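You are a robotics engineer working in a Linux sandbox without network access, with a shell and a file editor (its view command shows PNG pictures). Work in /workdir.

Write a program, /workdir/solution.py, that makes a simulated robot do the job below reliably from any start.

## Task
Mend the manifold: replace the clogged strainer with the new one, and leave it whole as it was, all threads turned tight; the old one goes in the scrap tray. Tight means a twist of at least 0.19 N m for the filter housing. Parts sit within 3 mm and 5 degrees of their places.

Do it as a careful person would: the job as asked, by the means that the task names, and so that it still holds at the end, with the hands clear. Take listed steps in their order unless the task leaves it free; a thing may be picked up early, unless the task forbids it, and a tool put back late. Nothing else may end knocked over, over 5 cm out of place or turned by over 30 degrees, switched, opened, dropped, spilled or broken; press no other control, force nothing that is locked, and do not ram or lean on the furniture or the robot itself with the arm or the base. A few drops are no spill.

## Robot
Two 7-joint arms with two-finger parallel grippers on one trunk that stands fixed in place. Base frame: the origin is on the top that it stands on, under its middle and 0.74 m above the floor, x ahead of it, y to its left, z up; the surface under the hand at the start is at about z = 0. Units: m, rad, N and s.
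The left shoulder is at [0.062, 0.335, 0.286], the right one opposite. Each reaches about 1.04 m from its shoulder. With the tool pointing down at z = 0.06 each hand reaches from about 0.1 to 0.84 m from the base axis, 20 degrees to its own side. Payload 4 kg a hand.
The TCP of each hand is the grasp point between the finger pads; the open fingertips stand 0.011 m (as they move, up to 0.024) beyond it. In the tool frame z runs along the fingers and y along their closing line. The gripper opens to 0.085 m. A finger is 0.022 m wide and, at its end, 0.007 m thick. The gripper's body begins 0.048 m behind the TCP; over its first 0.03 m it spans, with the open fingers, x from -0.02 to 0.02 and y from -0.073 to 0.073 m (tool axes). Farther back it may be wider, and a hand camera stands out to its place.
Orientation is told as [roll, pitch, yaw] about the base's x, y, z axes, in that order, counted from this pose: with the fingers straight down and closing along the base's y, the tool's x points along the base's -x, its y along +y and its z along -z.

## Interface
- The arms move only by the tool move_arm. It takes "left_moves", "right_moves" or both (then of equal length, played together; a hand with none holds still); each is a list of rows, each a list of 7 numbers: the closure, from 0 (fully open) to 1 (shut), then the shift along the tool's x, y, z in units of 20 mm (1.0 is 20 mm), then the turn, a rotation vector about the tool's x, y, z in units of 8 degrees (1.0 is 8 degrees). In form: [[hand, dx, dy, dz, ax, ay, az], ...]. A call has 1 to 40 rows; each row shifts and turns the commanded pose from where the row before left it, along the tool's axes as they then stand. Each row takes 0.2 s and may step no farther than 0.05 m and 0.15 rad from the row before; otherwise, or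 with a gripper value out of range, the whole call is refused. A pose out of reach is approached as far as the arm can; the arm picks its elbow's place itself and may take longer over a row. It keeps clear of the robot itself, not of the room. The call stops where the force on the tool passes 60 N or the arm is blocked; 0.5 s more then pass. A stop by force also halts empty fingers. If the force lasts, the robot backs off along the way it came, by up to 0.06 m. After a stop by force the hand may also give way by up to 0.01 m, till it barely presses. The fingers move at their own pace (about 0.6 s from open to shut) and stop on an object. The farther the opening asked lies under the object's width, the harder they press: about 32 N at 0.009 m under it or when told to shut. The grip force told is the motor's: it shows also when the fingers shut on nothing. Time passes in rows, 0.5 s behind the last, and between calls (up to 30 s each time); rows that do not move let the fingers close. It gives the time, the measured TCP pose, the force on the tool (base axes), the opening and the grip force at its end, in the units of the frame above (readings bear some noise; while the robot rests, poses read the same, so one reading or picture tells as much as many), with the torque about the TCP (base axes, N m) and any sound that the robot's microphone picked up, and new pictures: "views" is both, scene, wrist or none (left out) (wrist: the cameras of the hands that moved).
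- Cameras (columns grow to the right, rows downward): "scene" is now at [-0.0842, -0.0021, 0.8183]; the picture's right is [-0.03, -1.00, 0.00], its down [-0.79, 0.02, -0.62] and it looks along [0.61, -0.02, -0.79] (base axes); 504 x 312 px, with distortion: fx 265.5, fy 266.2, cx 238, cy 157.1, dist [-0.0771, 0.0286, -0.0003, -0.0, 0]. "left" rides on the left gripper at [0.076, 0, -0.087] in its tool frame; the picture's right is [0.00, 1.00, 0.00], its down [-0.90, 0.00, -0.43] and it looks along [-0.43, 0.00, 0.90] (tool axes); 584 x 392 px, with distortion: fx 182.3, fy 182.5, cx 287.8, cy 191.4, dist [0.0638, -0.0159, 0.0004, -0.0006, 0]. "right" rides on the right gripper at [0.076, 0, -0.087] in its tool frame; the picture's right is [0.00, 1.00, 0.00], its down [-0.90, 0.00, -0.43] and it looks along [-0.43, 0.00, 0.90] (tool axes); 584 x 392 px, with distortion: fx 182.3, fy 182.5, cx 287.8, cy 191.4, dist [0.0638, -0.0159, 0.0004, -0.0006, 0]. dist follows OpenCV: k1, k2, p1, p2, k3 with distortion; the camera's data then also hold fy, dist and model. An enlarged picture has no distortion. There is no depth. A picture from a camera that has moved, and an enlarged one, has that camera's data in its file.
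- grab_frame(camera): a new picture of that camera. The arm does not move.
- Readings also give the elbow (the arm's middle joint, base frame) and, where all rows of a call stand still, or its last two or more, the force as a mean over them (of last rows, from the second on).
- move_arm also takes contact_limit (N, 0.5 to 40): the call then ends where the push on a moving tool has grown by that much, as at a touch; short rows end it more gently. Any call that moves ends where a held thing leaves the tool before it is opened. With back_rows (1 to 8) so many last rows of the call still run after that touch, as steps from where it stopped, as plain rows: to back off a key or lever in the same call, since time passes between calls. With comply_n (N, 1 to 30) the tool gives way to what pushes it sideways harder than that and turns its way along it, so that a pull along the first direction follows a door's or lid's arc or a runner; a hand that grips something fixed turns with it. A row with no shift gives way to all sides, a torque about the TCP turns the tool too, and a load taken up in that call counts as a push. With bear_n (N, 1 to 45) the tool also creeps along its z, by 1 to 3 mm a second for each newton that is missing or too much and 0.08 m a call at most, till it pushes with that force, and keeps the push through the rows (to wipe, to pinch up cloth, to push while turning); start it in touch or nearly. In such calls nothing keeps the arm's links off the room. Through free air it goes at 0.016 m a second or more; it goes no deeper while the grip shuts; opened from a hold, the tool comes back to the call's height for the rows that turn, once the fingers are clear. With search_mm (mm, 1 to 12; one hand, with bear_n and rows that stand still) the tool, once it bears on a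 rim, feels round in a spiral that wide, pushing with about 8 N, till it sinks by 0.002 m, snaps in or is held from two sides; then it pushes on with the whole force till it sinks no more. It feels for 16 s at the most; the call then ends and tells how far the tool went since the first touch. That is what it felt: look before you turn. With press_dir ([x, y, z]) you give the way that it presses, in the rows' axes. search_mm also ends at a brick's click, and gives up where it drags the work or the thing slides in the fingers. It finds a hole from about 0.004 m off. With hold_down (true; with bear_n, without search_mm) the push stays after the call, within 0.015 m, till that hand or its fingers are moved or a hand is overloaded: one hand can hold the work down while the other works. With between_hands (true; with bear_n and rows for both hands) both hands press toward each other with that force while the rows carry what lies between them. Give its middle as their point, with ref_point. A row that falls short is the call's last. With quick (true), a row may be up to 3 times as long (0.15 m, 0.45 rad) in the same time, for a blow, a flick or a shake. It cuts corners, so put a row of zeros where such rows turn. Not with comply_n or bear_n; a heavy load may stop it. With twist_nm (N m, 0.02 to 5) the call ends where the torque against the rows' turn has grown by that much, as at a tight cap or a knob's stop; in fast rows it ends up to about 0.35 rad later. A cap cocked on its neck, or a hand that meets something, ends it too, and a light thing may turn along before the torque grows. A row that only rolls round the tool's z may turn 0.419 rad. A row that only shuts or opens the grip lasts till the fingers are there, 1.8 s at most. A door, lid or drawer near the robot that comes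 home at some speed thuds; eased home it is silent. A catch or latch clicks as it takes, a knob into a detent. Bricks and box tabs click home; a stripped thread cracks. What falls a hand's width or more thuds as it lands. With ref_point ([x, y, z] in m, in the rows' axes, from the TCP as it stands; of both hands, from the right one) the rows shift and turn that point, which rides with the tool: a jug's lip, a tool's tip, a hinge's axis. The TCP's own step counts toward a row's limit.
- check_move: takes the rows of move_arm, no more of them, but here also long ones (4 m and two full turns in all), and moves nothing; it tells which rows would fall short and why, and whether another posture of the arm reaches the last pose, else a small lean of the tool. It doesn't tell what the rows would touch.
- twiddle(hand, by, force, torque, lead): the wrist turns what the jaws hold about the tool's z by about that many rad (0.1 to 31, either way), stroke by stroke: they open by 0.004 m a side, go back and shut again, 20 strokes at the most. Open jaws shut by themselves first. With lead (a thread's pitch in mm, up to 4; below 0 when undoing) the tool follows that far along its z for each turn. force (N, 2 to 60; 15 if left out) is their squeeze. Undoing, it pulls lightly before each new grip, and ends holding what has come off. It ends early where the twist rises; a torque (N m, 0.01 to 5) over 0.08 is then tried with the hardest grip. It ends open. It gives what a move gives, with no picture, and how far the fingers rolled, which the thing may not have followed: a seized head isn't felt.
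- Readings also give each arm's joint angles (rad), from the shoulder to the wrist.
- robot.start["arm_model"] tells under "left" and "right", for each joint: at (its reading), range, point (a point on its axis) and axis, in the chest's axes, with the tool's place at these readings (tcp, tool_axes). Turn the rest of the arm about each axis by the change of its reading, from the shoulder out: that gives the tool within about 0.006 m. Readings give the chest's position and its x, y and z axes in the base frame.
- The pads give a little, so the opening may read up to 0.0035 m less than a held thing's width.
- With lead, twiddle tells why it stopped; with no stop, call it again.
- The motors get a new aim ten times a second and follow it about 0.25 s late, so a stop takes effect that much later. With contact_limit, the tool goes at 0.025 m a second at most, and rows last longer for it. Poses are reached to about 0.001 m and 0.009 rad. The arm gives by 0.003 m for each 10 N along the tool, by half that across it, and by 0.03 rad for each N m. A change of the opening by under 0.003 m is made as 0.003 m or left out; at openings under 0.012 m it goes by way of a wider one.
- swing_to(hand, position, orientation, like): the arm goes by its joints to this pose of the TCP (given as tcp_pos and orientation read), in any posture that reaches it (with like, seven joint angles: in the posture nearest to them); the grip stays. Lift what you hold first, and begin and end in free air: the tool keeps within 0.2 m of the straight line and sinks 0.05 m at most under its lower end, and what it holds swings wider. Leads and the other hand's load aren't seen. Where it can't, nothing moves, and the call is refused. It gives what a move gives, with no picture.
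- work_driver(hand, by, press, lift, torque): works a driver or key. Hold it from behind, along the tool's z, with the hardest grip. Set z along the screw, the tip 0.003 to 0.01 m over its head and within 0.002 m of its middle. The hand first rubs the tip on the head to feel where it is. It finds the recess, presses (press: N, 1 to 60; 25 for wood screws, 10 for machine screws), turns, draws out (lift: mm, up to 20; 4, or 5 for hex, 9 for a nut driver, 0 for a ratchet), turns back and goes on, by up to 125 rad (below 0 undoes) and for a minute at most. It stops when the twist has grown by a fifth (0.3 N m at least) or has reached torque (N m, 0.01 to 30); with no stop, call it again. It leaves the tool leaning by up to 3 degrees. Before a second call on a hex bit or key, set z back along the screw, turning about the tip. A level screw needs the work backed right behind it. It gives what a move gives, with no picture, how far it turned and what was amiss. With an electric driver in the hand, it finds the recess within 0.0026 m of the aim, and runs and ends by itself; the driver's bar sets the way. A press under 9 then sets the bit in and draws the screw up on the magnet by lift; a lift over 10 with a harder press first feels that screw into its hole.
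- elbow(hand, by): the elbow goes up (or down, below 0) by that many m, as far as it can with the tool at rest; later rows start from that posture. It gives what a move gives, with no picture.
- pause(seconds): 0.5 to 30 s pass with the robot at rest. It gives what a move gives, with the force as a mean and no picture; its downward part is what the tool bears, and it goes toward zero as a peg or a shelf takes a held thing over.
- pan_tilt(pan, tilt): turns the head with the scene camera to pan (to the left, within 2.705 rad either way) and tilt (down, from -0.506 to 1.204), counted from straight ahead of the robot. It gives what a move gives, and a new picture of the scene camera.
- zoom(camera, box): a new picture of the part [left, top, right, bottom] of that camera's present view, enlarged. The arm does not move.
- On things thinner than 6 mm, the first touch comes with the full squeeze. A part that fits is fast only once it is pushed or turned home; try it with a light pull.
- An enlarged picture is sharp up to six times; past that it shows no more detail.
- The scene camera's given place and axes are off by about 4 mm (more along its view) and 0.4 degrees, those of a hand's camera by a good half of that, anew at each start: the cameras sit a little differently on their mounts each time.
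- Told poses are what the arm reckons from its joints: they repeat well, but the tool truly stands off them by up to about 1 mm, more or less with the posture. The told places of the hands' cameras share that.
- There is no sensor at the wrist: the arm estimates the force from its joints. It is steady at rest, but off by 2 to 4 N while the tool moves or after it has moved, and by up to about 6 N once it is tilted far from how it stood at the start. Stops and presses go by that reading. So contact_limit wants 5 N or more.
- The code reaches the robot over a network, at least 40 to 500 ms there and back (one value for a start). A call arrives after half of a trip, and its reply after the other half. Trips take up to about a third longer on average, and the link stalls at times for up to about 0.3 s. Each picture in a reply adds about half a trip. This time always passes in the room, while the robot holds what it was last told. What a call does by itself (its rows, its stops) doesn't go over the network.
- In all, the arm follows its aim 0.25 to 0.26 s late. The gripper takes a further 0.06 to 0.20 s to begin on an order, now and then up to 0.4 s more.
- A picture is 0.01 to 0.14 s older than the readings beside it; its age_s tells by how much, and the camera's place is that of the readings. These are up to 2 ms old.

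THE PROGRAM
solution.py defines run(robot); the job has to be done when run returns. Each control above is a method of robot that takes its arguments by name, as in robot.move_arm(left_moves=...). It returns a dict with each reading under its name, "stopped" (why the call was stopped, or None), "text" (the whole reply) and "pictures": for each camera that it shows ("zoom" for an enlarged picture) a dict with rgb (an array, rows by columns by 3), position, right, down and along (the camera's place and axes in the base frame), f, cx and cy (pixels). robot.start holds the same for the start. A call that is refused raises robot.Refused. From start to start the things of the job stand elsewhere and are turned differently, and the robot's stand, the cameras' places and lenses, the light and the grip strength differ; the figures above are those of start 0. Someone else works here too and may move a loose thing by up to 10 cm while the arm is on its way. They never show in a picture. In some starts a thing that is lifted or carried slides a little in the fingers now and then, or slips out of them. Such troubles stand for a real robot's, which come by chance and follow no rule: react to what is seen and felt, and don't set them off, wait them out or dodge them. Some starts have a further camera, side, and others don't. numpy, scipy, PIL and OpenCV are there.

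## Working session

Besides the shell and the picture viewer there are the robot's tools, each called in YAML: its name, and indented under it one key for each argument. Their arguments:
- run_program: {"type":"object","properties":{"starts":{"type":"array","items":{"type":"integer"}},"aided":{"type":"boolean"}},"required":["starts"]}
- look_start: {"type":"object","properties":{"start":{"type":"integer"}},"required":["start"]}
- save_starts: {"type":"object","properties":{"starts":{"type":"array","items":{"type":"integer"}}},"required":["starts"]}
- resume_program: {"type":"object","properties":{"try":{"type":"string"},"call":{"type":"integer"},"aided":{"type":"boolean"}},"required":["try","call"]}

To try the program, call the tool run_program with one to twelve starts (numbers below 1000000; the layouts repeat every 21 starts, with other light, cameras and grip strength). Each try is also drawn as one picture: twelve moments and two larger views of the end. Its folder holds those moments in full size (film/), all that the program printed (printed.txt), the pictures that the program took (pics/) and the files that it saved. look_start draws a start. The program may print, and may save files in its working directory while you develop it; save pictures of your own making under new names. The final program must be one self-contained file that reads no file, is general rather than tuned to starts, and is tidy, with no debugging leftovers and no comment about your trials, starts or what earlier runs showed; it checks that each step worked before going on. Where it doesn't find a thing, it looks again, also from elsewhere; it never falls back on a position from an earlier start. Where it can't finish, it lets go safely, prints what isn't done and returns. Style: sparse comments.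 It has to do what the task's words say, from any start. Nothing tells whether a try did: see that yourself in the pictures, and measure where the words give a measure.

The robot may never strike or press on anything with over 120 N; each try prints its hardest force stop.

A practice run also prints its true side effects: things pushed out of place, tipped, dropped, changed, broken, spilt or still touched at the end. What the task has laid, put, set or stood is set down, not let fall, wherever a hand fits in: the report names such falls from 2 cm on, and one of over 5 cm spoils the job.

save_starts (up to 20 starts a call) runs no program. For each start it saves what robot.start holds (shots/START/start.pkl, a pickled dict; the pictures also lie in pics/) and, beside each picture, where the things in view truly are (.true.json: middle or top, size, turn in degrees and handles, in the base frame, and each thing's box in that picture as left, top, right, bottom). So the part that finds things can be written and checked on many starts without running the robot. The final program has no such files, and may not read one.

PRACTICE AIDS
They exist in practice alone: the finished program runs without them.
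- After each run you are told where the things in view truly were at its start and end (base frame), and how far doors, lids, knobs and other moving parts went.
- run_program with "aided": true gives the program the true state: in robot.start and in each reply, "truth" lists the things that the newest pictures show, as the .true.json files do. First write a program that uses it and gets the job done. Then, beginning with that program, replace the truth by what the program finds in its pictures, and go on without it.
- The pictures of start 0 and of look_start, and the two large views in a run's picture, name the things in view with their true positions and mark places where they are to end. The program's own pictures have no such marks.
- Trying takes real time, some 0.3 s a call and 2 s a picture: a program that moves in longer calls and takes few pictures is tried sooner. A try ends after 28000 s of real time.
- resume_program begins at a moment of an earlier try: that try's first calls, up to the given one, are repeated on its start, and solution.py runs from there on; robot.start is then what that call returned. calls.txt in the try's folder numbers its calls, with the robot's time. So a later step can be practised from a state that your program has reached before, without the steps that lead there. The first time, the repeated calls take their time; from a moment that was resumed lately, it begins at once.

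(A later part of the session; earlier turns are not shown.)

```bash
        points, solids = hand_points(width + 0.03), self.solids(part)
        return (abs(wrap(heading - hand.side * LEAN_HEADING)) < 0.33 and hand.reaches(centre)
                and (centre[1] - self.plate.centre[1]) * hand.side > 0 and self.room_at(centre)[0] > 0.035
                and all(gap(tcp + points @ tool_axes([0, pitch, heading]).T + UP * 0.012, solids, 0) > 0.012
                        for pitch in (LEAN, LEAN - np.pi / 4, LEAN - np.pi / 2)))

    def best_grip(self, hand, part):
        solids, floor = self.solids(part), min(BOARD_Z, part.foot)
        choices = []
        for cost, tcp, axes, width in self.grips(hand, part):
            angles = hand.angles_of(axes)
            if angles is None:
                continue
            cost += 0.1 * abs(angles[2]) + 4 * sum(length(tcp - spot) < 0.008 for spot in part.blocked)
            for margin in (0.026, 0.016, 0.008):
                points = tcp + np.vstack([hand_points(width + margin), hand_points(width)[:20]]) @ axes.T
                clear = min(gap(points - axes[:, 2] * back, solids, -1) for back in (0, 0.02, 0.04))
                low = points[points[:, 2] < PEG_Z + 0.002]
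                cluttered = len(low) > 0 and self.room_at(low).min() < 0.002
                if clear > 0.0005 and points[:, 2].min() > floor + 0.001:
                    choices.append((cost + 60 * (0.026 - margin) + 400 * max(0.004 - clear, 0) + cluttered,
                                    tcp, axes, width, margin))
        if not choices:
            raise Unfinished(f'the fingers have no room around the {part.name}')
        return min(choices, key=lambda choice: choice[0])[1:]

    def grasp(self, hand, part, tcp, axes, width, margin):
        """Goes to a grip, following the part if it has moved a little, and shuts the fingers."""
        angles, approach = hand.angles_of(axes), axes[:, 2]
        standoff = approach * ((tcp - part.centre) @ approach + part.extent(part.axis, approach) + 0.05)
        hand.hover(tcp - standoff, max(TRAVEL_Z, (tcp - standoff)[2]), angles[2])
        hand.jaws(width + margin)
        if abs(approach[2]) < 0.99:
            hand.move(angles=angles)
        for _ in range(3):
            hand.move(tcp - standoff, angles, step=0.02)
            before = part.centre
            if not self.confirm(hand, part):
                raise Mishap(f'the {part.name} is not where it was')
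            tcp = tcp + part.centre - before
            if length(part.centre - before) < 0.003:
                break
        hand.move(tcp - standoff)
        if hand.feel(tcp, 8, 0.005) and length(hand.pos - tcp) > 0.003:
            part.blocked.append(tcp)
            raise Mishap(f'something is in the way of the fingers at the {part.name}')
        hand.settle(lambda: (tcp - hand.pos) * (1 - UP))
        hand.clamp(part, width)

    def pick(self, part, hand=None):
        """Takes the part from above and frees it from the post if it is on it."""
        hand = hand or self.hand_for(part.centre)
        on_post = self.on_post(part)
        if on_post and part is self.housing and part.foot < THREAD_START_Z + 0.002 and part.axis[2] > 0.998:
            self.unscrew(hand)
        else:
            self.grasp(hand, part, *self.best_grip(hand, part))
        if on_post:
            if hand.feel(hand.aim + UP * 0.012, 14):
                hand.let_go()
                raise Mishap(f'the {part.name} does not come off')
            hand.move(hand.aim + UP * (STACK_TOP_Z + 0.005 - part.foot), step=0.012)
        return hand

    def attitude(self, hand, axis):
        """The hand's angles that bring the held part's axis upright or level along the given one."""
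        now = tool_axes(hand.aim_angles) @ hand.load_axes[:, 2]
        righted = axis if axis[2] else level_towards(heading_of(now))
        swing = np.cross(now, righted)
        axes = spin(swing * np.arctan2(length(swing), now @ righted) / (length(swing) + 1e-9)) @ tool_axes(hand.aim_angles)
        if not axis[2]:
            axes = spin(UP * (heading_of(axis) - heading_of(now))) @ axes
        angles = hand.angles_of(axes)
        if angles is None:
            raise Mishap(f'the {hand.name} wrist does not turn that far')
        return angles

    def carry(self, hand, goal, angles):
        """Lifts the held part just over what is in the way and takes it to a pose."""
        part, solids = hand.part, self.solids(hand.part)
        hull = turned([(r, z) for r in (0, part.radius) for z in np.linspace(-part.half, part.half, 5)], 8)
        points = np.vstack([hand_points(hand.opening), hand.load_centre + hull @ hand.load_axes.T])
        swept = np.vstack([at(hand.aim + (goal - hand.aim) * s, 0)
                           + points @ tool_axes(hand.aim_angles + (angles - hand.aim_angles) * s).T
                           for s in np.linspace(0, 1, 30)])
        z = max(hand.aim[2], goal[2])
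        while z < 0.27 and gap(swept + UP * z, solids, PEG_Z) < 0.004:
            z += 0.005
        if z > hand.aim[2] + 0.002:
            hand.move(at(hand.aim, z), step=0.012)
        hand.move(at(goal, z), angles, step=0.02, turn=0.1)
        if z > goal[2] + 0.002:
            hand.move(goal, step=0.015)

    def set_down(self, hand, spot, floor, axis, angles=None):
        part = hand.part
        angles = self.attitude(hand, axis) if angles is None else angles
        centre = at(spot, floor + part.extent(axis))
        goal = centre - tool_axes(angles) @ hand.load_centre
        self.carry(hand, goal + UP * 0.014, angles)
        touched = hand.feel(goal - UP * 0.01, 5, 0.002)
        if touched and hand.pos[2] > goal[2] + 0.008 or not touched:
            part.blocked.append(centre)
            raise Mishap(f'the {part.name} found no flat ground')
        hand.let_go(0.016)
        part.put(at(part.centre, centre[2]), axis)
        hand.withdraw()

    def stand_up(self, part):
        """Finds the part and turns it upright, a quarter turn at a time, on a free spot of the board."""
        self.locate(part)
        for _ in range(6):
            if part.standing:
                return
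            hand = self.hand_for(part.centre)
            heading = hand.side * LEAN_HEADING
            upended = part.axis[2] < -0.85
            if part.reversible and part.axis @ level_towards(heading) < 0:
                part.put(part.centre, -part.axis)
            facing = heading if upended else heading_of(part.axis)
            square = abs(part.axis[2]) % 0.99 < 0.05 and abs(part.foot - BOARD_Z) < 0.002
            if square and self.can_tip(hand, part, part.centre, part.axis, facing):
                spot, axis = part.centre, level_towards(facing) if upended else UP
                self.grasp(hand, part, *self.leaning_grip(part, part.centre, part.axis, facing), 0.02)
                self.set_down(hand, spot, BOARD_Z, axis, np.array([0, LEAN - np.pi / 2, facing]))
            else:
                axis = -UP if upended else level_towards(heading)
                spots = (spot for spot in self.free_spots(hand, part, part.centre)
                         if self.can_tip(hand, part, at(spot, BOARD_Z + part.extent(axis)), axis, heading))
                spot = next(spots, None)
                if spot is None:
                    raise Unfinished(f'there is no room to stand the {part.name} up')
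                self.set_down(self.pick(part, hand), spot, BOARD_Z, axis)
            self.locate(part)
            if part.axis @ axis < -0.9 and not axis[2]:
                part.put(part.centre, -part.axis)
        raise Unfinished(f'the {part.name} would not stand')

    def pose_in_hand(self, hand):
        """The held part's centre and tilt in the tool's frame as the camera sees them, or None."""
        part = hand.part
        view = hand.look(part.centre, part.size + 0.008)
        tilt = 0.02 if part is self.retainer else 0.05
        axes, centre, quality = fit_pose([view], part, part.axes, part.centre, (0.003, 0.001, 0.003), (0, tilt, 0), hand.axes)
        axis = hand.axes.T @ axes[:, 2]
        return np.append(hand.axes.T @ (centre - hand.pos), np.arctan2(-axis[0], -axis[2])) if quality > 0.5 else None

    def slip_on(self, part, entry_z, rest_z):
        """Takes the standing part over the post and lowers it until it rests, still held."""
        hand = self.pick(part)
        taken = self.pose_in_hand(hand)
        angles = self.attitude(hand, UP) * [1, 1, 0]
        if self.room_at(part.centre)[0] < 0.06:
            spot = self.free_spots(hand, part, part.centre)[0]
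            self.carry(hand, at(spot, hand.aim[2] + 0.015), self.attitude(hand, UP))

        def goal(foot, angles):
            return at(self.plate.centre, foot + part.half) - tool_axes(angles) @ hand.load_centre

        top = STACK_TOP_Z if part is self.housing else POST_Z
        angles = self.attitude(hand, UP)
        if length(angles[:2]) < 0.03:
            angles = np.zeros(3)
        self.carry(hand, goal(top + 0.01, angles), angles)
        self.track_manifold(hand)
        held = self.pose_in_hand(hand)
        if taken is not None and held is not None and length((held - taken) * [1, 0, 1, 0.03]) > 0.001:
            hand.load_centre = hand.load_centre + (held - taken)[:3] * [1, 0, 1]
            hand.load_axes = spin([0, (held - taken)[3], 0]) @ hand.load_axes
            angles = self.attitude(hand, UP)
        hand.move(goal(top + 0.007, angles), angles)

        def astray():
            return at(self.plate.centre - (part.centre - part.axis * part.half), 0)

        touched = hand.feel(goal(entry_z + 0.004, angles))
        if not touched:
            hand.settle(astray)
            touched = hand.feel(at(hand.aim, goal(rest_z - 0.008, angles)[2]), 6, 0.002)
        if touched and rest_z + 0.004 < part.foot < entry_z + 0.004:
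            hand.play([[0] * 6] * 3, bear_n=8, search_mm=4)
            touched = hand.feel(at(hand.pos, goal(rest_z - 0.008, angles)[2]), 6, 0.002)
        if not touched or part.foot > rest_z + 0.004:
            raise Mishap(f'the {part.name} does not go on')
        return hand

    # ---- the thread

    def grip_housing(self, hand, yaw):
        part = self.housing
        tcp = part.centre + UP * (part.half - part.bite + fingertip(2 * part.radius))
        self.grasp(hand, part, tcp, tool_axes([0, 0, yaw]), 2 * part.radius, 0.026)

    def regrip(self, hand, yaw):
        """Lets go of the housing, winds the wrist to a yaw and takes hold again."""
        part = self.housing
        hand.let_go()
        tcp = at(self.plate.centre, hand.aim[2])
        hand.move(tcp, UP * yaw)
        hand.settle(lambda: at(tcp - hand.pos, 0))
        part.put(at(self.plate.centre, part.centre[2]), UP)
        hand.clamp(part, 2 * part.radius)

    def unscrew(self, hand):
        first, last = sorted((hand.side * 0.3, hand.side * (0.3 + np.pi)))
        self.grip_housing(hand, first)
        for _ in range(12):
            hand.screw(last - first)
            if self.housing.foot > THREAD_START_Z - 0.002:
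                before = hand.pos[2]
                hand.move(hand.aim + UP * 0.003, step=0.001)
                if hand.pos[2] > before + 0.0017:
                    return
                hand.move(at(hand.aim, before))
            self.regrip(hand, first)
        hand.let_go()
        raise Unfinished('the housing does not come off its thread')

    def snug(self, hand, yaw):
        """Turns the housing in small steps and tells whether it is tight."""
        hand.let_go()
        hand.move(angles=UP * (yaw + 0.1))
        hand.move(angles=UP * yaw, turn=0.035)
        idle = hand.read('wrist_torque')[2]
        hand.clamp(self.housing, 2 * self.housing.radius)
        twists = []
        for _ in range(14):
            hand.screw(-0.035)
            twists.append(hand.read('wrist_torque')[2] - idle)
            if len(twists) > 1 and twists[-1] > TIGHT_NM + 0.12 or len(twists) > 2 and min(twists[-3:]) > TIGHT_NM:
                return True
        return False

    def screw_down(self, hand):
        last, first = sorted((hand.side * 0.3, hand.side * (0.3 + np.pi)))
        for _ in range(16):
            self.regrip(hand, first)
            if hand.screw(last - first, turn=0.08, twist_nm=TIGHT_NM) and self.snug(hand, (first + last) / 2):
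                hand.let_go()
                return
        hand.let_go()
        raise Mishap('the housing does not get tight')

    # ---- the steps

    def take_off(self, part):
        self.stand_up(part)
        if part.foot > BOARD_Z + 0.003 or self.room_at(part.centre)[0] < 0.03:
            hand = self.pick(part)
            self.set_down(hand, self.free_spots(hand, part, self.plate.centre)[0], BOARD_Z, UP)
            if not self.confirm(hand, part):
                raise Mishap(f'the {part.name} does not stand where it was set')

    def scrap(self, part):
        self.locate(part)
        hand = self.hand_for(self.tray.centre)
        if not hand.reaches(part.centre):
            other = self.hand_for(part.centre)
            self.pick(part, other)
            self.set_down(other, self.free_spots(other, part, self.tray.centre)[0], BOARD_Z,
                          UP if part.standing else level_towards(heading_of(part.axis)))
            self.locate(part)
        self.pick(part, self.use(hand))
        axis = UP if part.standing else level_towards(heading_of(part.axis))
        for _ in range(3):
            before = self.tray.centre
            self.carry(hand, at(before, max(hand.aim[2], 0.17)) + [0.03, 0, 0], hand.aim_angles)
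            if not self.sight(hand.look(before, 0.17), self.tray, TRAY_RIM_Z):
                raise Mishap('the scrap tray is not where it was')
            if length(self.tray.centre - before) < 0.02:
                break
        self.set_down(hand, self.tray.centre, TRAY_FLOOR_Z, axis)
        if not self.confirm(hand, part):
            self.locate(part)
        if not self.in_tray(part):
            raise Mishap(f'the {part.name} is not in the tray')

    def in_tray(self, part):
        inside = np.abs((part.centre - self.tray.centre) @ self.tray.axes)[:2] < [0.042, 0.057]
        return inside.all() and part.foot < TRAY_FLOOR_Z + 0.006

    def seated(self, hand, part, within):
        hand.hover(self.plate.centre - [0.01, 0, 0])
        part.put(at(self.plate.centre, part.seat_z + part.half), UP)
        return self.confirm(hand, part, 0.005) and self.near_post(part.centre, 0.004) and abs(part.foot - part.seat_z) < within

    def fit_strainer(self, part):
        self.stand_up(part)
        if self.on_post(part) and part.foot > part.seat_z + 0.003:
            self.take_off(part)
        hand = self.hand_for(part.centre)
        if not self.on_post(part):
            self.slip_on(part, POST_Z, part.seat_z).let_go()
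        if not self.seated(hand, part, 0.003):
            raise Mishap(f'the {part.name} is not seated')

    def fit_retainer(self, part):
        self.stand_up(part)
        if self.on_post(part) and part.foot > part.seat_z + 0.004:
            self.take_off(part)
        hand = self.hand_for(part.centre)
        if not self.on_post(part):
            self.slip_on(part, POST_Z, part.seat_z + 0.0015).let_go()
        top = at(self.plate.centre, part.seat_z + 2 * part.half + fingertip(0))
        hand.hover(top)
        hand.jaws(0)
        hand.move(top + UP * 0.008, step=0.01)
        self.link.sounds = ''
        hand.feel(top - UP * 0.016, 33, 0.001)
        snapped = 'snap' in self.link.sounds
        hand.withdraw()
        hand.jaws(0.06)
        if not self.seated(hand, part, 0.0025 if snapped else 0.0012):
            raise Mishap(f'the {part.name} is not pressed home')

    def fit_housing(self, part):
        self.stand_up(part)
        if self.on_post(part) and (part.foot > THREAD_START_Z + 0.002 or part.axis[2] < 0.998):
            self.take_off(part)
        if self.on_post(part):
            hand = self.hand_for(part.centre)
            self.grip_housing(hand, 0)
        else:
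            hand = self.slip_on(part, BOSS_Z, THREAD_START_Z)
        self.screw_down(hand)
        if not self.seated(hand, part, 0.003):
            self.take_off(part)
            raise Mishap(f'the {part.name} is tight but not down')

    def back_off(self):
        """Sets down whatever a hand holds and takes both hands clear."""
        for hand in self.hands:
            if hand.part:
                part = hand.part
                if self.on_post(part):
                    if hand.feel(hand.aim + UP * 0.012, 14):
                        hand.let_go()
                    else:
                        hand.move(hand.aim + UP * max(STACK_TOP_Z + 0.005 - part.foot, 0), step=0.012)
            if hand.part:
                axis = np.sign(part.axis[2]) * UP if abs(part.axis[2]) > 0.7 else level_towards(heading_of(part.axis))
                self.set_down(hand, self.free_spots(hand, part, part.centre)[0], BOARD_Z, axis)
            if hand.opening < 0.06:
                hand.jaws(max(hand.opening + 0.016, 0.04))
            hand.withdraw()

    def persist(self, step, *parts):
        for attempt in range(10):
            try:
                if attempt:
                    self.back_off()
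                    self.link('pause', seconds=1.5)
                return step(*parts)
            except Mishap as mishap:
                print(f'trying again: {mishap}')
        raise Unfinished('it kept going wrong')

    def mend(self):
        steps = [('find the parts', self.survey),
                 ('take off the housing', self.take_off, self.housing),
                 ('take off the retainer', self.take_off, self.retainer),
                 ('put the clogged strainer in the tray', self.scrap, self.old),
                 ('fit the new strainer', self.fit_strainer, self.new),
                 ('press the retainer home', self.fit_retainer, self.retainer),
                 ('screw the housing tight', self.fit_housing, self.housing)]
        undone = []
        for i, (name, *step) in enumerate(steps):
            try:
                self.persist(*step)
                print(f'done: {name}')
            except Unfinished as reason:
                print(f'could not {name}: {reason}')
                undone.append(name)
                if step[-1] is not self.old or self.on_post(self.old):
                    undone += [later[0] for later in steps[i + 1:]]
                    break
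        try:
            self.persist(self.back_off)
            for hand in self.hands:
                self.persist(hand.park)
        except Unfinished:
            undone.append('take the hands clear')
        print('not done: ' + '; '.join(undone) if undone else 'the manifold is mended')


def run(robot):
    Job(robot).mend()
EOF
cat > debug.py <<'EOF'


# ======== development hooks
import functools, pickle, traceback
np.set_printoptions(precision=1, suppress=True, linewidth=200)
DBG = {'job': None, 'n': 0}
def _t(): return DBG['job'].link.readings['time'] if DBG['job'] else 0
def _truth(part):
    key = {'housing': 'filter housing', 'retainer': 'retainer', 'clogged strainer': 'clogged', 'new strainer': 'new str', 'manifold': 'sprayer man', 'scrap tray': 'scrap tray'}[part.name]
    for t in DBG['job'].link.readings.get('truth') or []:
        if key in t['name']:
            return ' | err %s tilt %s' % ((part.centre - t['centre']) * 1000, t.get('tilt'))
    return ''
def _pose(p):
    return '%s c=%s ax=%s' % (p.name, None if p.centre is None else p.centre * 1000, np.round(p.axes[:, 2], 2).tolist())
def _wrap(cls, name, after):
    f = getattr(cls, name)
    @functools.wraps(f)
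    def g(*a, **k):
        r = f(*a, **k)
        s = after(r, *a, **k)
        if s: print('%6.1f %s: %s' % (_t(), name, s))
        return r
    setattr(cls, name, g)
_init = Job.__init__
def _init2(self, robot):
    _init(self, robot); DBG['job'] = self
Job.__init__ = _init2
_refine = refine
def refine(model, spread, *a):
    x, q = _refine(model, spread, *a)
    items = [(v, s, ax, c) for v, s, ax, c in model(x)]
    DBG['q'] = q; DBG['items'] = items
    return x, q
_any = any_pose
def any_pose(views, patches, part):
    r = _any(views, patches, part); DBG['q'] = r[2]; DBG['items'] = [(v, part, r[0], r[1]) for v in views]
    return r
def _shot(tag):
    ims = {}
    for v, s, ax, c in DBG.pop('items', []):
        im = ims.setdefault(id(v), v.rgb.astype(np.uint8).copy())
        cv2.polylines(im, [cv2.convexHull((v.project(c + s.points @ ax.T) * 16).astype(np.int32))], True, (0, 255, 0), 1, cv2.LINE_AA, 4)
        for p in v.edges(s, ax, c, 5)[1]: cv2.circle(im, tuple(int(round(a)) for a in p), 1, (255, 255, 0), -1)
    for im in ims.values():
        DBG['n'] += 1
        cv2.imwrite('d%03d_%s.jpg' % (DBG['n'], tag.replace(' ', '_')), im[:, :, ::-1])
    return ' q=%.2f #%d' % (DBG.get('q', 0), DBG['n'])
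_wrap(Job, 'calibrate', lambda r, s, h: '%s %s t=%s r=%s plate=%s' % (r, h.name, h.mount_error[:3] * 1000, np.degrees(h.mount_error[3:]) * 10, s.plate.centre * 1000) + _shot('cal'))
_wrap(Job, 'sight', lambda r, s, v, sh, z: '%s %s yaw %.0f' % (r, _pose(sh), np.degrees(heading_of(sh.axes[:, 0]))))
_wrap(Job, 'track_manifold', lambda r, s, h: '%s' % (s.plate.centre * 1000) + _shot('plate'))
_wrap(Job, 'confirm', lambda r, s, h, p, *a: '%s %s' % (r, _pose(p)) + _shot('confirm_' + p.name) + _truth(p))
_wrap(Job, 'study', lambda r, s, p, g: '%s %s guess %s' % (r, _pose(p), g * 1000) + _shot('study_' + p.name) + (_truth(p) if r else ''))
_wrap(Job, 'pose_in_hand', lambda r, s, h: '%s model %s' % (None if r is None else r * [1000, 1000, 1000, 57.3], h.load_centre * 1000) + _shot('inhand_' + h.part.name) + _truth(h.part))
_wrap(Job, 'best_grip', lambda r, s, h, p: 'tcp %s ang %s w %.0f m %.0f' % (r[0] * 1000, np.degrees(h.angles_of(r[1])), r[2] * 1000, r[3] * 1000))
_wrap(Hand, 'clamp', lambda r, h, p, w: '%s w=%.1f gf=%.0f load=%s F=%s' % (h.name, h.opening * 1000, h.read('gripper_force'), h.load_centre * 1000, h.read('ft_force')))
_wrap(Hand, 'feel', lambda r, h, pos, *a, **k: '%s pos %s foot %s F=%s snd=%s' % (r, h.pos * 1000, h.part and round(h.part.foot * 1000, 1), h.read('ft_force'), h.link.sounds[-20:]) if r or h.part else None)
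_wrap(Hand, 'screw', lambda r, h, a, *b, **k: '%s %.2f yaw %.2f pos %s F=%s Tz=%.2f' % (r, a, h.angles[2], h.pos * 1000, h.read('ft_force'), h.read('wrist_torque')[2]))
_wrap(Hand, 'play', lambda r, h, rows, **k: 'SEARCH %s %s' % (h.link.readings['text'][:300], h.pos * 1000) if 'search_mm' in k else None)
_wrap(Job, 'snug', lambda r, *a: str(r))
EOF
cat > build.sh <<'EOF'
#!/bin/bash
# build.sh [extra files...]: main + extras -> solution.py
cd /workdir/dev && cat main.py "$@" > ../solution.py && python -m py_compile ../solution.py && echo built
EOF
chmod +x build.sh; ./build.sh debug.py; python -m pyflakes main.py 2>/dev/null | head
```

```text
built
```

run_program:
  starts: [2,3]
  aided: true

```text
start 2: the program ran to its end; ended at 14 s after 10 calls; force stops 0; side effects: none; picture: runs/012_start2/film.png
truly, at the start (base frame, m): new strainer middle [0.532, 0.249, 0.046], turned 96.0 degrees; filter housing middle [0.53, 0.0, 0.114], turned 90.0 degrees; manifold scrap top [0.55, -0.24, 0.022], turned 90.0 degrees; leaflet middle [0.178, -0.016, 0.133], turned 87.0 degrees; sprayer manifold middle [0.53, 0.0, 0.082], turned 90.0 degrees; sprayer filter board middle [0.49, 0.0, 0.016], turned 90.0 degrees; scrap tray middle [0.55, -0.24, 0.033], turned 90.0 degrees
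truly, at the end (base frame, m): new strainer middle [0.532, 0.249, 0.046], turned 96.0 degrees; filter housing middle [0.53, 0.0, 0.114], turned 90.0 degrees; manifold scrap top [0.55, -0.24, 0.022], turned 90.0 degrees; scrap tray middle [0.55, -0.24, 0.033], turned 90.0 degrees; sprayer manifold middle [0.53, 0.0, 0.082], turned 90.0 degrees; sprayer filter board middle [0.49, 0.0, 0.016], turned 90.0 degrees
   4.4 sight: False manifold c=None ax=[0.0, 0.0, 1.0] yaw 0
   6.6 sight: False manifold c=None ax=[0.0, 0.0, 1.0] yaw 0
   9.5 sight: False manifold c=None ax=[0.0, 0.0, 1.0] yaw 0
  12.0 sight: False manifold c=None ax=[0.0, 0.0, 1.0] yaw 0
could not find the parts: the manifold was not found
not done: find the parts; take off the housing; take off the retainer; put the clogged strainer in the tray; fit the new strainer; press the retainer home; screw the housing tight

start 3: the program ran to its end; ended at 15 s after 10 calls; force stops 0; side effects: none; picture: runs/012_start3/film.png
truly, at the start (base frame, m): new strainer middle [0.469, 0.193, 0.046], turned 134.0 degrees; filter housing middle [0.53, 0.0, 0.114], turned 90.0 degrees; manifold scrap top [0.55, -0.24, 0.022], turned 90.0 degrees; scrap tray middle [0.55, -0.24, 0.033], turned 90.0 degrees; sprayer manifold middle [0.53, 0.0, 0.082], turned 90.0 degrees; sprayer filter board middle [0.49, 0.0, 0.016], turned 90.0 degrees; leaflet middle [0.168, 0.047, 0.133], turned 92.0 degrees
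truly, at the end (base frame, m): new strainer middle [0.469, 0.193, 0.046], turned 134.0 degrees; filter housing middle [0.53, 0.0, 0.114], turned 90.0 degrees; manifold scrap top [0.55, -0.24, 0.022], turned 90.0 degrees; scrap tray middle [0.55, -0.24, 0.033], turned 90.0 degrees; sprayer manifold middle [0.53, 0.0, 0.082], turned 90.0 degrees; sprayer filter board middle [0.49, 0.0, 0.016], turned 90.0 degrees
   4.0 sight: False manifold c=None ax=[0.0, 0.0, 1.0] yaw 0
   6.5 sight: False manifold c=None ax=[0.0, 0.0, 1.0] yaw 0
   9.9 sight: False manifold c=None ax=[0.0, 0.0, 1.0] yaw 0
  12.8 sight: False manifold c=None ax=[0.0, 0.0, 1.0] yaw 0
could not find the parts: the manifold was not found
not done: find the parts; take off the housing; take off the retainer; put the clogged strainer in the tray; fit the new strainer; press the retainer home; screw the housing tight
```

```bash
cd /workdir; ls; ls dev runs; cat dev/build.sh; wc -l dev/main.py; sed -n 1,420p dev/main.py
```

```text
__pycache__
dev
m0.png
m1.png
pics
runs
shots
solution.py
start0
dev:
aided1.py
aided2.py
build.sh
cal.pkl
colours.py
colstat.py
data1.py
debug.py
lib0.py
lib1.py
main.py
mont.py
t1.py
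t10.py
t11.py
t2.py
t3.py
t4.py
t5.py
t6.py
t7.py
t8.py
t9.py
vision.py
vt.py

runs:
002_start0
003_start0
004_start0
005_start0
006_start0
007_start0
008_start0
008_start1
008_start2
008_start3
009_start2
010_start12
010_start13
010_start14
010_start16
010_start18
010_start4
010_start5
010_start9
011_start0
012_start2
012_start3
#!/bin/bash
# build.sh [extra files...]: main + extras -> solution.py
cd /workdir/dev && cat main.py "$@" > ../solution.py && python -m py_compile ../solution.py && echo built
1152 dev/main.py
"""Mend the manifold: swap the clogged strainer for the new one and close the filter up tight.

Things are found by colour in the hand cameras and measured by fitting their outlines to edges.
Each step looks, acts and checks; a part that got away is found again, stood up and used.
"""
import cv2
import numpy as np
from scipy.ndimage import map_coordinates
from scipy.optimize import least_squares
from scipy.spatial.transform import Rotation

UP = np.array([0.0, 0.0, 1.0])
TOOL_DOWN = np.diag([-1.0, 1.0, -1.0])

# Heights of the work (m).
BOARD_Z = 0.018
TRAY_FLOOR_Z = 0.022
PLATE_Z = 0.026
PEG_Z = 0.032
TRAY_RIM_Z = 0.048
BLOCK_Z = 0.066
THREAD_START_Z = 0.075
BOSS_Z = 0.080
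STRAINER_TOP_Z = 0.135
POST_Z = 0.146
STACK_TOP_Z = 0.152
THREAD_LEAD = 0.003 / (2 * np.pi)

FULL_OPENING = 0.0852
TRAVEL_Z = 0.22
NEAR_X = 0.30
LOOKOUTS = [(0.50, 0.11), (0.44, 0.27), (0.60, 0.04), (0.60, 0.27)]
LEAN = np.radians(55)
LEAN_HEADING = np.radians(75)
TIGHT_NM = 0.3
GRID = np.stack(np.meshgrid(np.arange(0.25, 0.8, 0.002), np.arange(-0.45, 0.45, 0.002), indexing='ij'), -1)


class Mishap(Exception):
    """A step went wrong and can be tried again."""


class Unfinished(Exception):
    """A step can't be done."""


# ---------------------------------------------------------------- geometry

def length(v):
    return float(np.linalg.norm(v))


def unit(v):
    return np.asarray(v, float) / length(v)


def wrap(angle):
    return (angle + np.pi) % (2 * np.pi) - np.pi


def ramp(x, zero, one):
    return np.clip((x - zero) / (one - zero), 0, 1)


def at(point, z):
    return np.array([point[0], point[1], z])


def spin(vector):
    return cv2.Rodrigues(np.asarray(vector, float))[0]


def level_towards(heading):
    return np.array([np.cos(heading), np.sin(heading), 0.0])


def heading_of(v):
    return np.arctan2(v[1], v[0])


def frame_along(axis):
    x = unit(np.cross([0, 1, 0] if abs(axis[1]) < 0.9 else [1, 0, 0], axis))
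    return np.column_stack([x, np.cross(axis, x), axis])


def tool_axes(angles):
    return Rotation.from_euler('xyz', angles).as_matrix() @ TOOL_DOWN


def box(xs, ys, zs):
    return np.array([[x, y, z] for x in xs for y in ys for z in zs], float)


def turned(profile, n=72):
    a = np.linspace(0, 2 * np.pi, n, endpoint=False)
    return np.vstack([np.c_[r * np.cos(a), r * np.sin(a), np.full(n, z)] for r, z in profile])


def fingertip(opening):
    """How far the fingertips reach beyond the TCP."""
    return 0.024 - 2.5 * (opening - 0.013) ** 2


def finger_points(opening, side):
    inner, tip = opening / 2, fingertip(opening)
    pad = np.linspace(-0.011, 0.011, 5)
    return np.vstack([box(pad, (inner, inner + 0.0075), (tip, tip - 0.007)),
                      box(pad, (inner, inner + 0.018), (tip - 0.014, tip - 0.026, tip - 0.038)),
                      box((-0.02, 0, 0.02), (inner + 0.015, inner + 0.035), (-0.035, -0.048))]) * [1, side, 1]


WRIST_POINTS = np.vstack([box((-0.02, 0, 0.02), np.linspace(-0.03, 0.03, 5), (-0.048,)),
                          box((0.055, 0.075, 0.097), np.linspace(-0.05, 0.05, 7), (-0.076, -0.11)),
                          turned([(0.048, -z) for z in np.arange(0.08, 0.32, 0.03)], 12)])


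def hand_points(opening):
    return np.vstack([finger_points(opening, 1), finger_points(opening, -1), WRIST_POINTS])


def gap(points, solids, floor):
    """Least distance of the points from the floor and from (centre, axes, half sizes, is round) solids."""
    gaps = [points[:, 2].min() - floor]
    for centre, axes, half, is_round in solids:
        local = np.abs((points - centre) @ axes)
        if is_round:
            local = np.c_[np.hypot(local[:, 0], local[:, 1]), np.zeros(len(local)), local[:, 2]]
        beyond = local - half
        gaps.append((np.linalg.norm(np.maximum(beyond, 0), axis=1) + np.minimum(beyond.max(1), 0)).min())
    return min(gaps)


# ---------------------------------------------------------------- seeing

# Arguments: the logarithms of red/green, blue/green and green, each less the board's.
COLOURS = {
    'red': lambda r, b, g: ramp(r + 0.7 * b, 0.05, 0.6) * ramp(r, -0.05, 0.1),
    'blue': lambda r, b, g: ramp(b, 0.05, 0.95),
    'teal': lambda r, b, g: ramp(r, -0.28, -0.42) * ramp(b, 0.7, 0.55),
    'yellow': lambda r, b, g: ramp(b, -0.35, -0.65),
    'black': lambda r, b, g: (ramp(g, 0.2, -0.3) * ramp(b, -0.1, 0.22) * ramp(b, 0.7, 0.55)
                              * ramp(r, -0.45, -0.33) * ramp(r, 0.3, 0.1)),
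    'beige': lambda r, b, g: ramp(b, 0.02, 0.18) * ramp(b, 0.44, 0.32) * ramp(r, -0.02, -0.12) * ramp(g, -0.8, -0.4),
}


class Shape:
    """A coloured solid with the area it covers from above; place and attitude are as last seen."""

    def __init__(self, name, colour, points, area):
        self.name, self.colour, self.points, self.area = name, colour, points, area
        self.size = np.linalg.norm(points, axis=1).max()
        self.centre, self.axes = None, np.eye(3)

    def onto_surface(self, points):
        return points


class Part(Shape):
    """A loose part turned from a (radius, height) profile. The fingers reach down it by its bite."""

    def __init__(self, name, colour, profile, bite, seat_z, reversible=False):
        self.radii, self.heights = np.transpose(profile)
        self.radius, self.half = self.radii.max(), self.heights.max()
        super().__init__(name, colour, turned(profile), 4 * self.radius * self.half)
        self.bite, self.seat_z, self.reversible = bite, seat_z, reversible
        self.blocked = []

    def onto_surface(self, points):
        points[:, :2] *= (np.interp(points[:, 2], self.heights, self.radii) / np.hypot(*points[:, :2].T))[:, None]
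        return points

    def put(self, centre, axis):
        self.centre, self.axes = np.array(centre, float), frame_along(axis)

    @property
    def axis(self):
        return self.axes[:, 2]

    @property
    def standing(self):
        return self.axis[2] > 0.85

    def extent(self, axis, way=UP):
        along = min(abs(axis @ way), 1)
        return self.half * along + self.radius * np.sqrt(1 - along ** 2)

    @property
    def foot(self):
        return self.centre[2] - self.extent(self.axis)


class View:
    """An undistorted picture with its camera's place."""

    def __init__(self, picture, board, mount_error):
        self.rgb = cv2.GaussianBlur(picture['rgb'].astype(np.float32), (0, 0), 1.0)
        self.f, self.middle = picture['f'], np.array([picture['cx'], picture['cy']])
        self.told = np.array(picture['position']), np.column_stack([picture[k] for k in ('right', 'down', 'along')])
        self.correct(mount_error)
        log = np.log(self.rgb + 6)
        tones = np.dstack([log[..., 0] - log[..., 1], log[..., 2] - log[..., 1], log[..., 1]])
        self.board = np.median(tones.reshape(-1, 3), 0) if board is None else board
        self.tones = tones - self.board
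        self.clear = np.ones(self.rgb.shape[:2], np.float32)
        self.likenesses = {}

    def correct(self, error):
        place, axes = self.told
        self.place, self.axes = place + axes @ error[:3], axes @ spin(error[3:])

    def project(self, points):
        p = (np.atleast_2d(points) - self.place) @ self.axes
        return self.middle + self.f * p[:, :2] / np.maximum(p[:, 2:], 0.005)

    def ray(self, pixel):
        return unit(self.axes @ np.append((pixel - self.middle) / self.f, 1))

    def on_level(self, pixel, z):
        ray = self.ray(pixel)
        return self.place + ray * (z - self.place[2]) / min(ray[2], -1e-3)

    def likeness(self, colour):
        if colour not in self.likenesses:
            self.likenesses[colour] = COLOURS[colour](*np.moveaxis(self.tones, 2, 0)).astype(np.float32)
        return self.likenesses[colour]

    def silhouette(self, points):
        hull = cv2.convexHull(np.clip(self.project(points), -5000, 5000).round().astype(np.int32))
        return cv2.fillConvexPoly(np.zeros(self.clear.shape, np.uint8), hull, 1) > 0

    def hide(self, points):
        self.clear[self.silhouette(points)] = 0

    def patches(self, shape, z):
        """Patches that could be the shape at height z, likeliest first, as (point, outline, mask)."""
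        mask = (self.likeness(shape.colour) * self.clear > 0.62).astype(np.uint8)
        width = np.sqrt(min(shape.area, 0.004)) * self.f / abs(self.place[2] - z)
        for step, share in ((cv2.MORPH_OPEN, 0.05), (cv2.MORPH_CLOSE, 0.12), (cv2.MORPH_OPEN, 0.12)):
            kernel = cv2.getStructuringElement(cv2.MORPH_ELLIPSE, (2 * int(min(share * width, 30)) + 1,) * 2)
            mask = cv2.morphologyEx(mask, step, kernel)
        found = []
        for contour in cv2.findContours(mask, cv2.RETR_EXTERNAL, cv2.CHAIN_APPROX_SIMPLE)[0]:
            hull = cv2.convexHull(contour)
            outline = np.float32([self.on_level(pixel, z)[:2] for pixel in hull[:, 0]])
            share = cv2.contourArea(outline) / shape.area
            if 0.25 < share < 3.5:
                patch = cv2.fillConvexPoly(np.zeros_like(mask), hull, 1) > 0
                point = self.on_level(np.mean(np.nonzero(patch), 1)[::-1], z)
                found.append((abs(np.log(share)), point, outline, patch))
        return [patch[1:] for patch in sorted(found, key=lambda patch: patch[0])]

    def nearest_patch(self, shape, point):
        return min(self.patches(shape, point[2]), key=lambda patch: length(patch[0] - point), default=None)

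    def bare_board(self):
        """Which cells of the grid show nothing but the board."""
        cells = np.c_[GRID.reshape(-1, 2), np.full(GRID[..., 0].size, BOARD_Z)]
        pixels = self.project(cells).reshape(GRID.shape).astype(np.float32)
        tones, clear = (cv2.remap(image, pixels, None, cv2.INTER_LINEAR) for image in (self.tones, self.clear))
        detail = np.abs(cv2.GaussianBlur(tones, (0, 0), 1) - cv2.GaussianBlur(tones, (0, 0), 3)).sum(2)
        return (clear > 0.99) & (detail < 0.05) & (abs(tones[..., 0]) < 0.15) & (abs(tones[..., 1] + 0.065) < 0.135)

    def shows_bore(self, centre, axis, radius):
        """Whether the end face at that place has a hole in its middle."""
        def shade(radii):
            ring = centre + turned([(r * radius, 0) for r in radii], 24) @ frame_along(axis).T
            return map_coordinates(np.log(self.rgb.sum(2) + 18), self.project(ring).T[::-1], order=1)
        return np.median(shade((0.68, 0.78))) - np.percentile(shade((0.1, 0.25, 0.4)), 20) > 0.25

    def edges(self, shape, axes, centre, reach, count=140):
        """Pairs points of the shape's outline with the picture's edges within reach (pixels) of them."""
        pixels = self.project(centre + shape.points @ axes.T)
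        ring = cv2.convexHull(pixels.astype(np.float32), returnPoints=False)[:, 0]
        ring = np.append(ring, ring[0])
        sides = np.diff(pixels[ring], axis=0)
        lengths = np.linalg.norm(sides, axis=1) + 1e-9
        ends = np.cumsum(lengths)
        marks = (np.arange(count) + 0.5) * ends[-1] / count
        i = np.searchsorted(ends, marks)
        back = ((ends[i] - marks) / lengths[i])[:, None]
        points = shape.onto_surface(shape.points[ring[i]] * back + shape.points[ring[i + 1]] * (1 - back))
        normals = sides[i] @ [[0, -1], [1, 0]] / lengths[i, None]
        pixels = self.project(centre + points @ axes.T)

        band = 4
        steps = np.arange(-reach - band, reach + band + 1)
        lines = (pixels[:, None] + steps[:, None] * normals[:, None]).transpose(2, 0, 1)[::-1]
        like, clear = (np.lib.stride_tricks.sliding_window_view(map_coordinates(image, lines, order=1), 2 * band + 1, 1)
                       for image in (self.likeness(shape.colour), self.clear))
        colours = np.sqrt([map_coordinates(self.rgb[..., k], lines, order=1) for k in range(3)])
        seen = clear.min(2) > 0.99
        fall = (like[..., :band - 1].mean(2) - like[..., band + 2:].mean(2)) * seen
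        score = np.maximum(fall, 0) * np.linalg.norm(np.gradient(colours, axis=2), axis=0)[:, band:-band]
        best, row = score.argmax(1), np.arange(count)
        near = np.clip(best[:, None] + [-1, 0, 1], 0, 2 * reach)
        weights = score[row[:, None], near] ** 4 + 1e-12
        offsets = (near * weights).sum(1) / weights.sum(1) - reach
        found = fall[row, best] > 0.12
        return points[found], (pixels + offsets[:, None] * normals)[found], normals[found], seen[:, reach].sum()


def refine(model, spread, reaches=(32, 18, 10, 6, 5)):
    """Fits outlines to edges. model(x) yields (view, shape, axes, centre); spread is how far x may stray.

    Returns x and the share of the visible outline that lies on an edge.
    """
    spread = np.asarray(spread, float)
    x = np.zeros(len(spread))
    for reach in reaches:
        marks = [view.edges(shape, axes, centre, reach) for view, shape, axes, centre in model(x * spread)]

        def errors(x):
            gaps = [((view.project(centre + points @ axes.T) - found) * normals).sum(1)
                    for (view, _, axes, centre), (points, found, normals, _) in zip(model(x * spread), marks)]
            return np.concatenate(gaps + [2 * x])

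        fit = least_squares(errors, x, loss='cauchy', f_scale=reach / 5, max_nfev=15)
        x = fit.x
    hits = np.sum(np.abs(fit.fun[:-len(x)]) < 2.5)
    return x * spread, hits / max(sum(mark[3] for mark in marks), 50 * len(marks))


def fit_pose(views, shape, axes, centre, shift, turn, frame=np.eye(3)):
    """Refines a pose, which may shift and turn by about so much along and about the frame's axes."""
    def pose(x):
        return spin(frame @ x[3:]) @ axes, centre + frame @ x[:3]

    x, quality = refine(lambda x: [(view, shape, *pose(x)) for view in views], [*shift, *turn])
    return *pose(x), quality


def any_pose(views, patches, part):
    """Tries the part in all attitudes where the lines of sight to its patches meet."""
    across = [np.eye(3) - np.outer(*[unit(patch[0] - view.place)] * 2) for view, patch in zip(views, patches)]
    centre = np.linalg.solve(sum(across), sum(a @ view.place for a, view in zip(across, views)))

    def overlap(axis):
        masks = [view.silhouette(centre + part.points @ frame_along(axis).T) & (view.clear > 0) for view in views]
        return sum((mask & patch[2]).sum() / (mask | patch[2]).sum() for mask, patch in zip(masks, patches))

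    lying = [level_towards(heading) for heading in np.arange(0, 3.1, 0.17)]
    leaning = [np.sin(lean) * level_towards(heading) + np.cos(lean) * UP
               for lean in (0.4, 0.8, 1.2) for heading in np.arange(0, 6.2, 0.52)]
    guesses = [(UP, 0), (UP, 0.3 * part.half)]
    guesses += [(axis, 0) for group in (lying, leaning) for axis in sorted(group, key=overlap)[-2:]]
    fits = [fit_pose(views, part, frame_along(axis * way), centre - sink * UP, [0.01] * 3, [0.3, 0.3, 0], frame_along(axis))
            for axis, sink in guesses for way in ((1,) if part.reversible else (1, -1))]
    return max(fits, key=lambda fit: fit[2])


# ---------------------------------------------------------------- moving

class Link:
    """Calls the robot and keeps its latest readings and the sounds it heard."""

    def __init__(self, robot):
        self.robot, self.readings, self.sounds = robot, dict(robot.start), ''

    def __call__(self, control, **arguments):
        try:
            reply = getattr(self.robot, control)(**arguments)
        except self.robot.Refused as refusal:
            raise Mishap(f'{control} was refused: {refusal}')
        self.readings.update(reply)
        self.sounds += str(reply.get('heard') or '')
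        return reply


class Hand:
    def __init__(self, link, name):
        self.link, self.name = link, name
        self.side = 1 if name == 'left' else -1
        self.closure, self.part = 0.0, None
        self.aim, self.aim_angles = self.pos, self.angles
        self.camera = link.readings['pictures'][name]
        self.camera_place = self.axes.T @ (self.camera['position'] - self.pos)
        self.camera_axes = self.axes.T @ np.column_stack([self.camera[k] for k in ('right', 'down', 'along')])
        self.mount_error, self.board = np.zeros(6), None
        self.load_axes = self.load_centre = self.load_width = None

    def read(self, key):
        return self.link.readings[f'{self.name}_{key}']

    @property
    def pos(self):
        return np.array(self.read('tcp_pos'))

    @property
    def angles(self):
        """Roll, pitch and yaw, the yaw counted on through the wrist's whole range."""
        roll, pitch, yaw = self.read('orientation')
        rough = self.side * (2.4 - self.read('joint angles')[6])
        return np.array([roll, pitch, rough + wrap(yaw - rough)])

    @property
    def axes(self):
        return tool_axes(self.angles)

    @property
    def opening(self):
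        return self.read('gripper_width')

    def angles_of(self, axes):
        """The angles of these tool axes, with the yaw in the wrist's range, or None."""
        roll, pitch, yaw = Rotation.from_matrix(axes @ TOOL_DOWN).as_euler('xyz')
        yaw = 2.2 * self.side + wrap(yaw - 2.2 * self.side)
        return np.array([roll, pitch, yaw]) if -0.45 < yaw * self.side < 4.8 else None

    def reaches(self, point):
        return length(point[:2] - [0.062, 0.335 * self.side]) < 0.71

    def play(self, rows, **options):
        for i in range(0, len(rows), 40):
            moves = [[self.closure, *map(float, row)] for row in rows[i:i + 40]]
            stopped = self.link('move_arm', **{self.name + '_moves': moves}, **options)['stopped']
            if stopped:
                break
        if stopped or length(self.pos - self.aim) > 0.0015 or length(self.angles - self.aim_angles) > 0.02:
            self.aim, self.aim_angles = self.pos, self.angles
```

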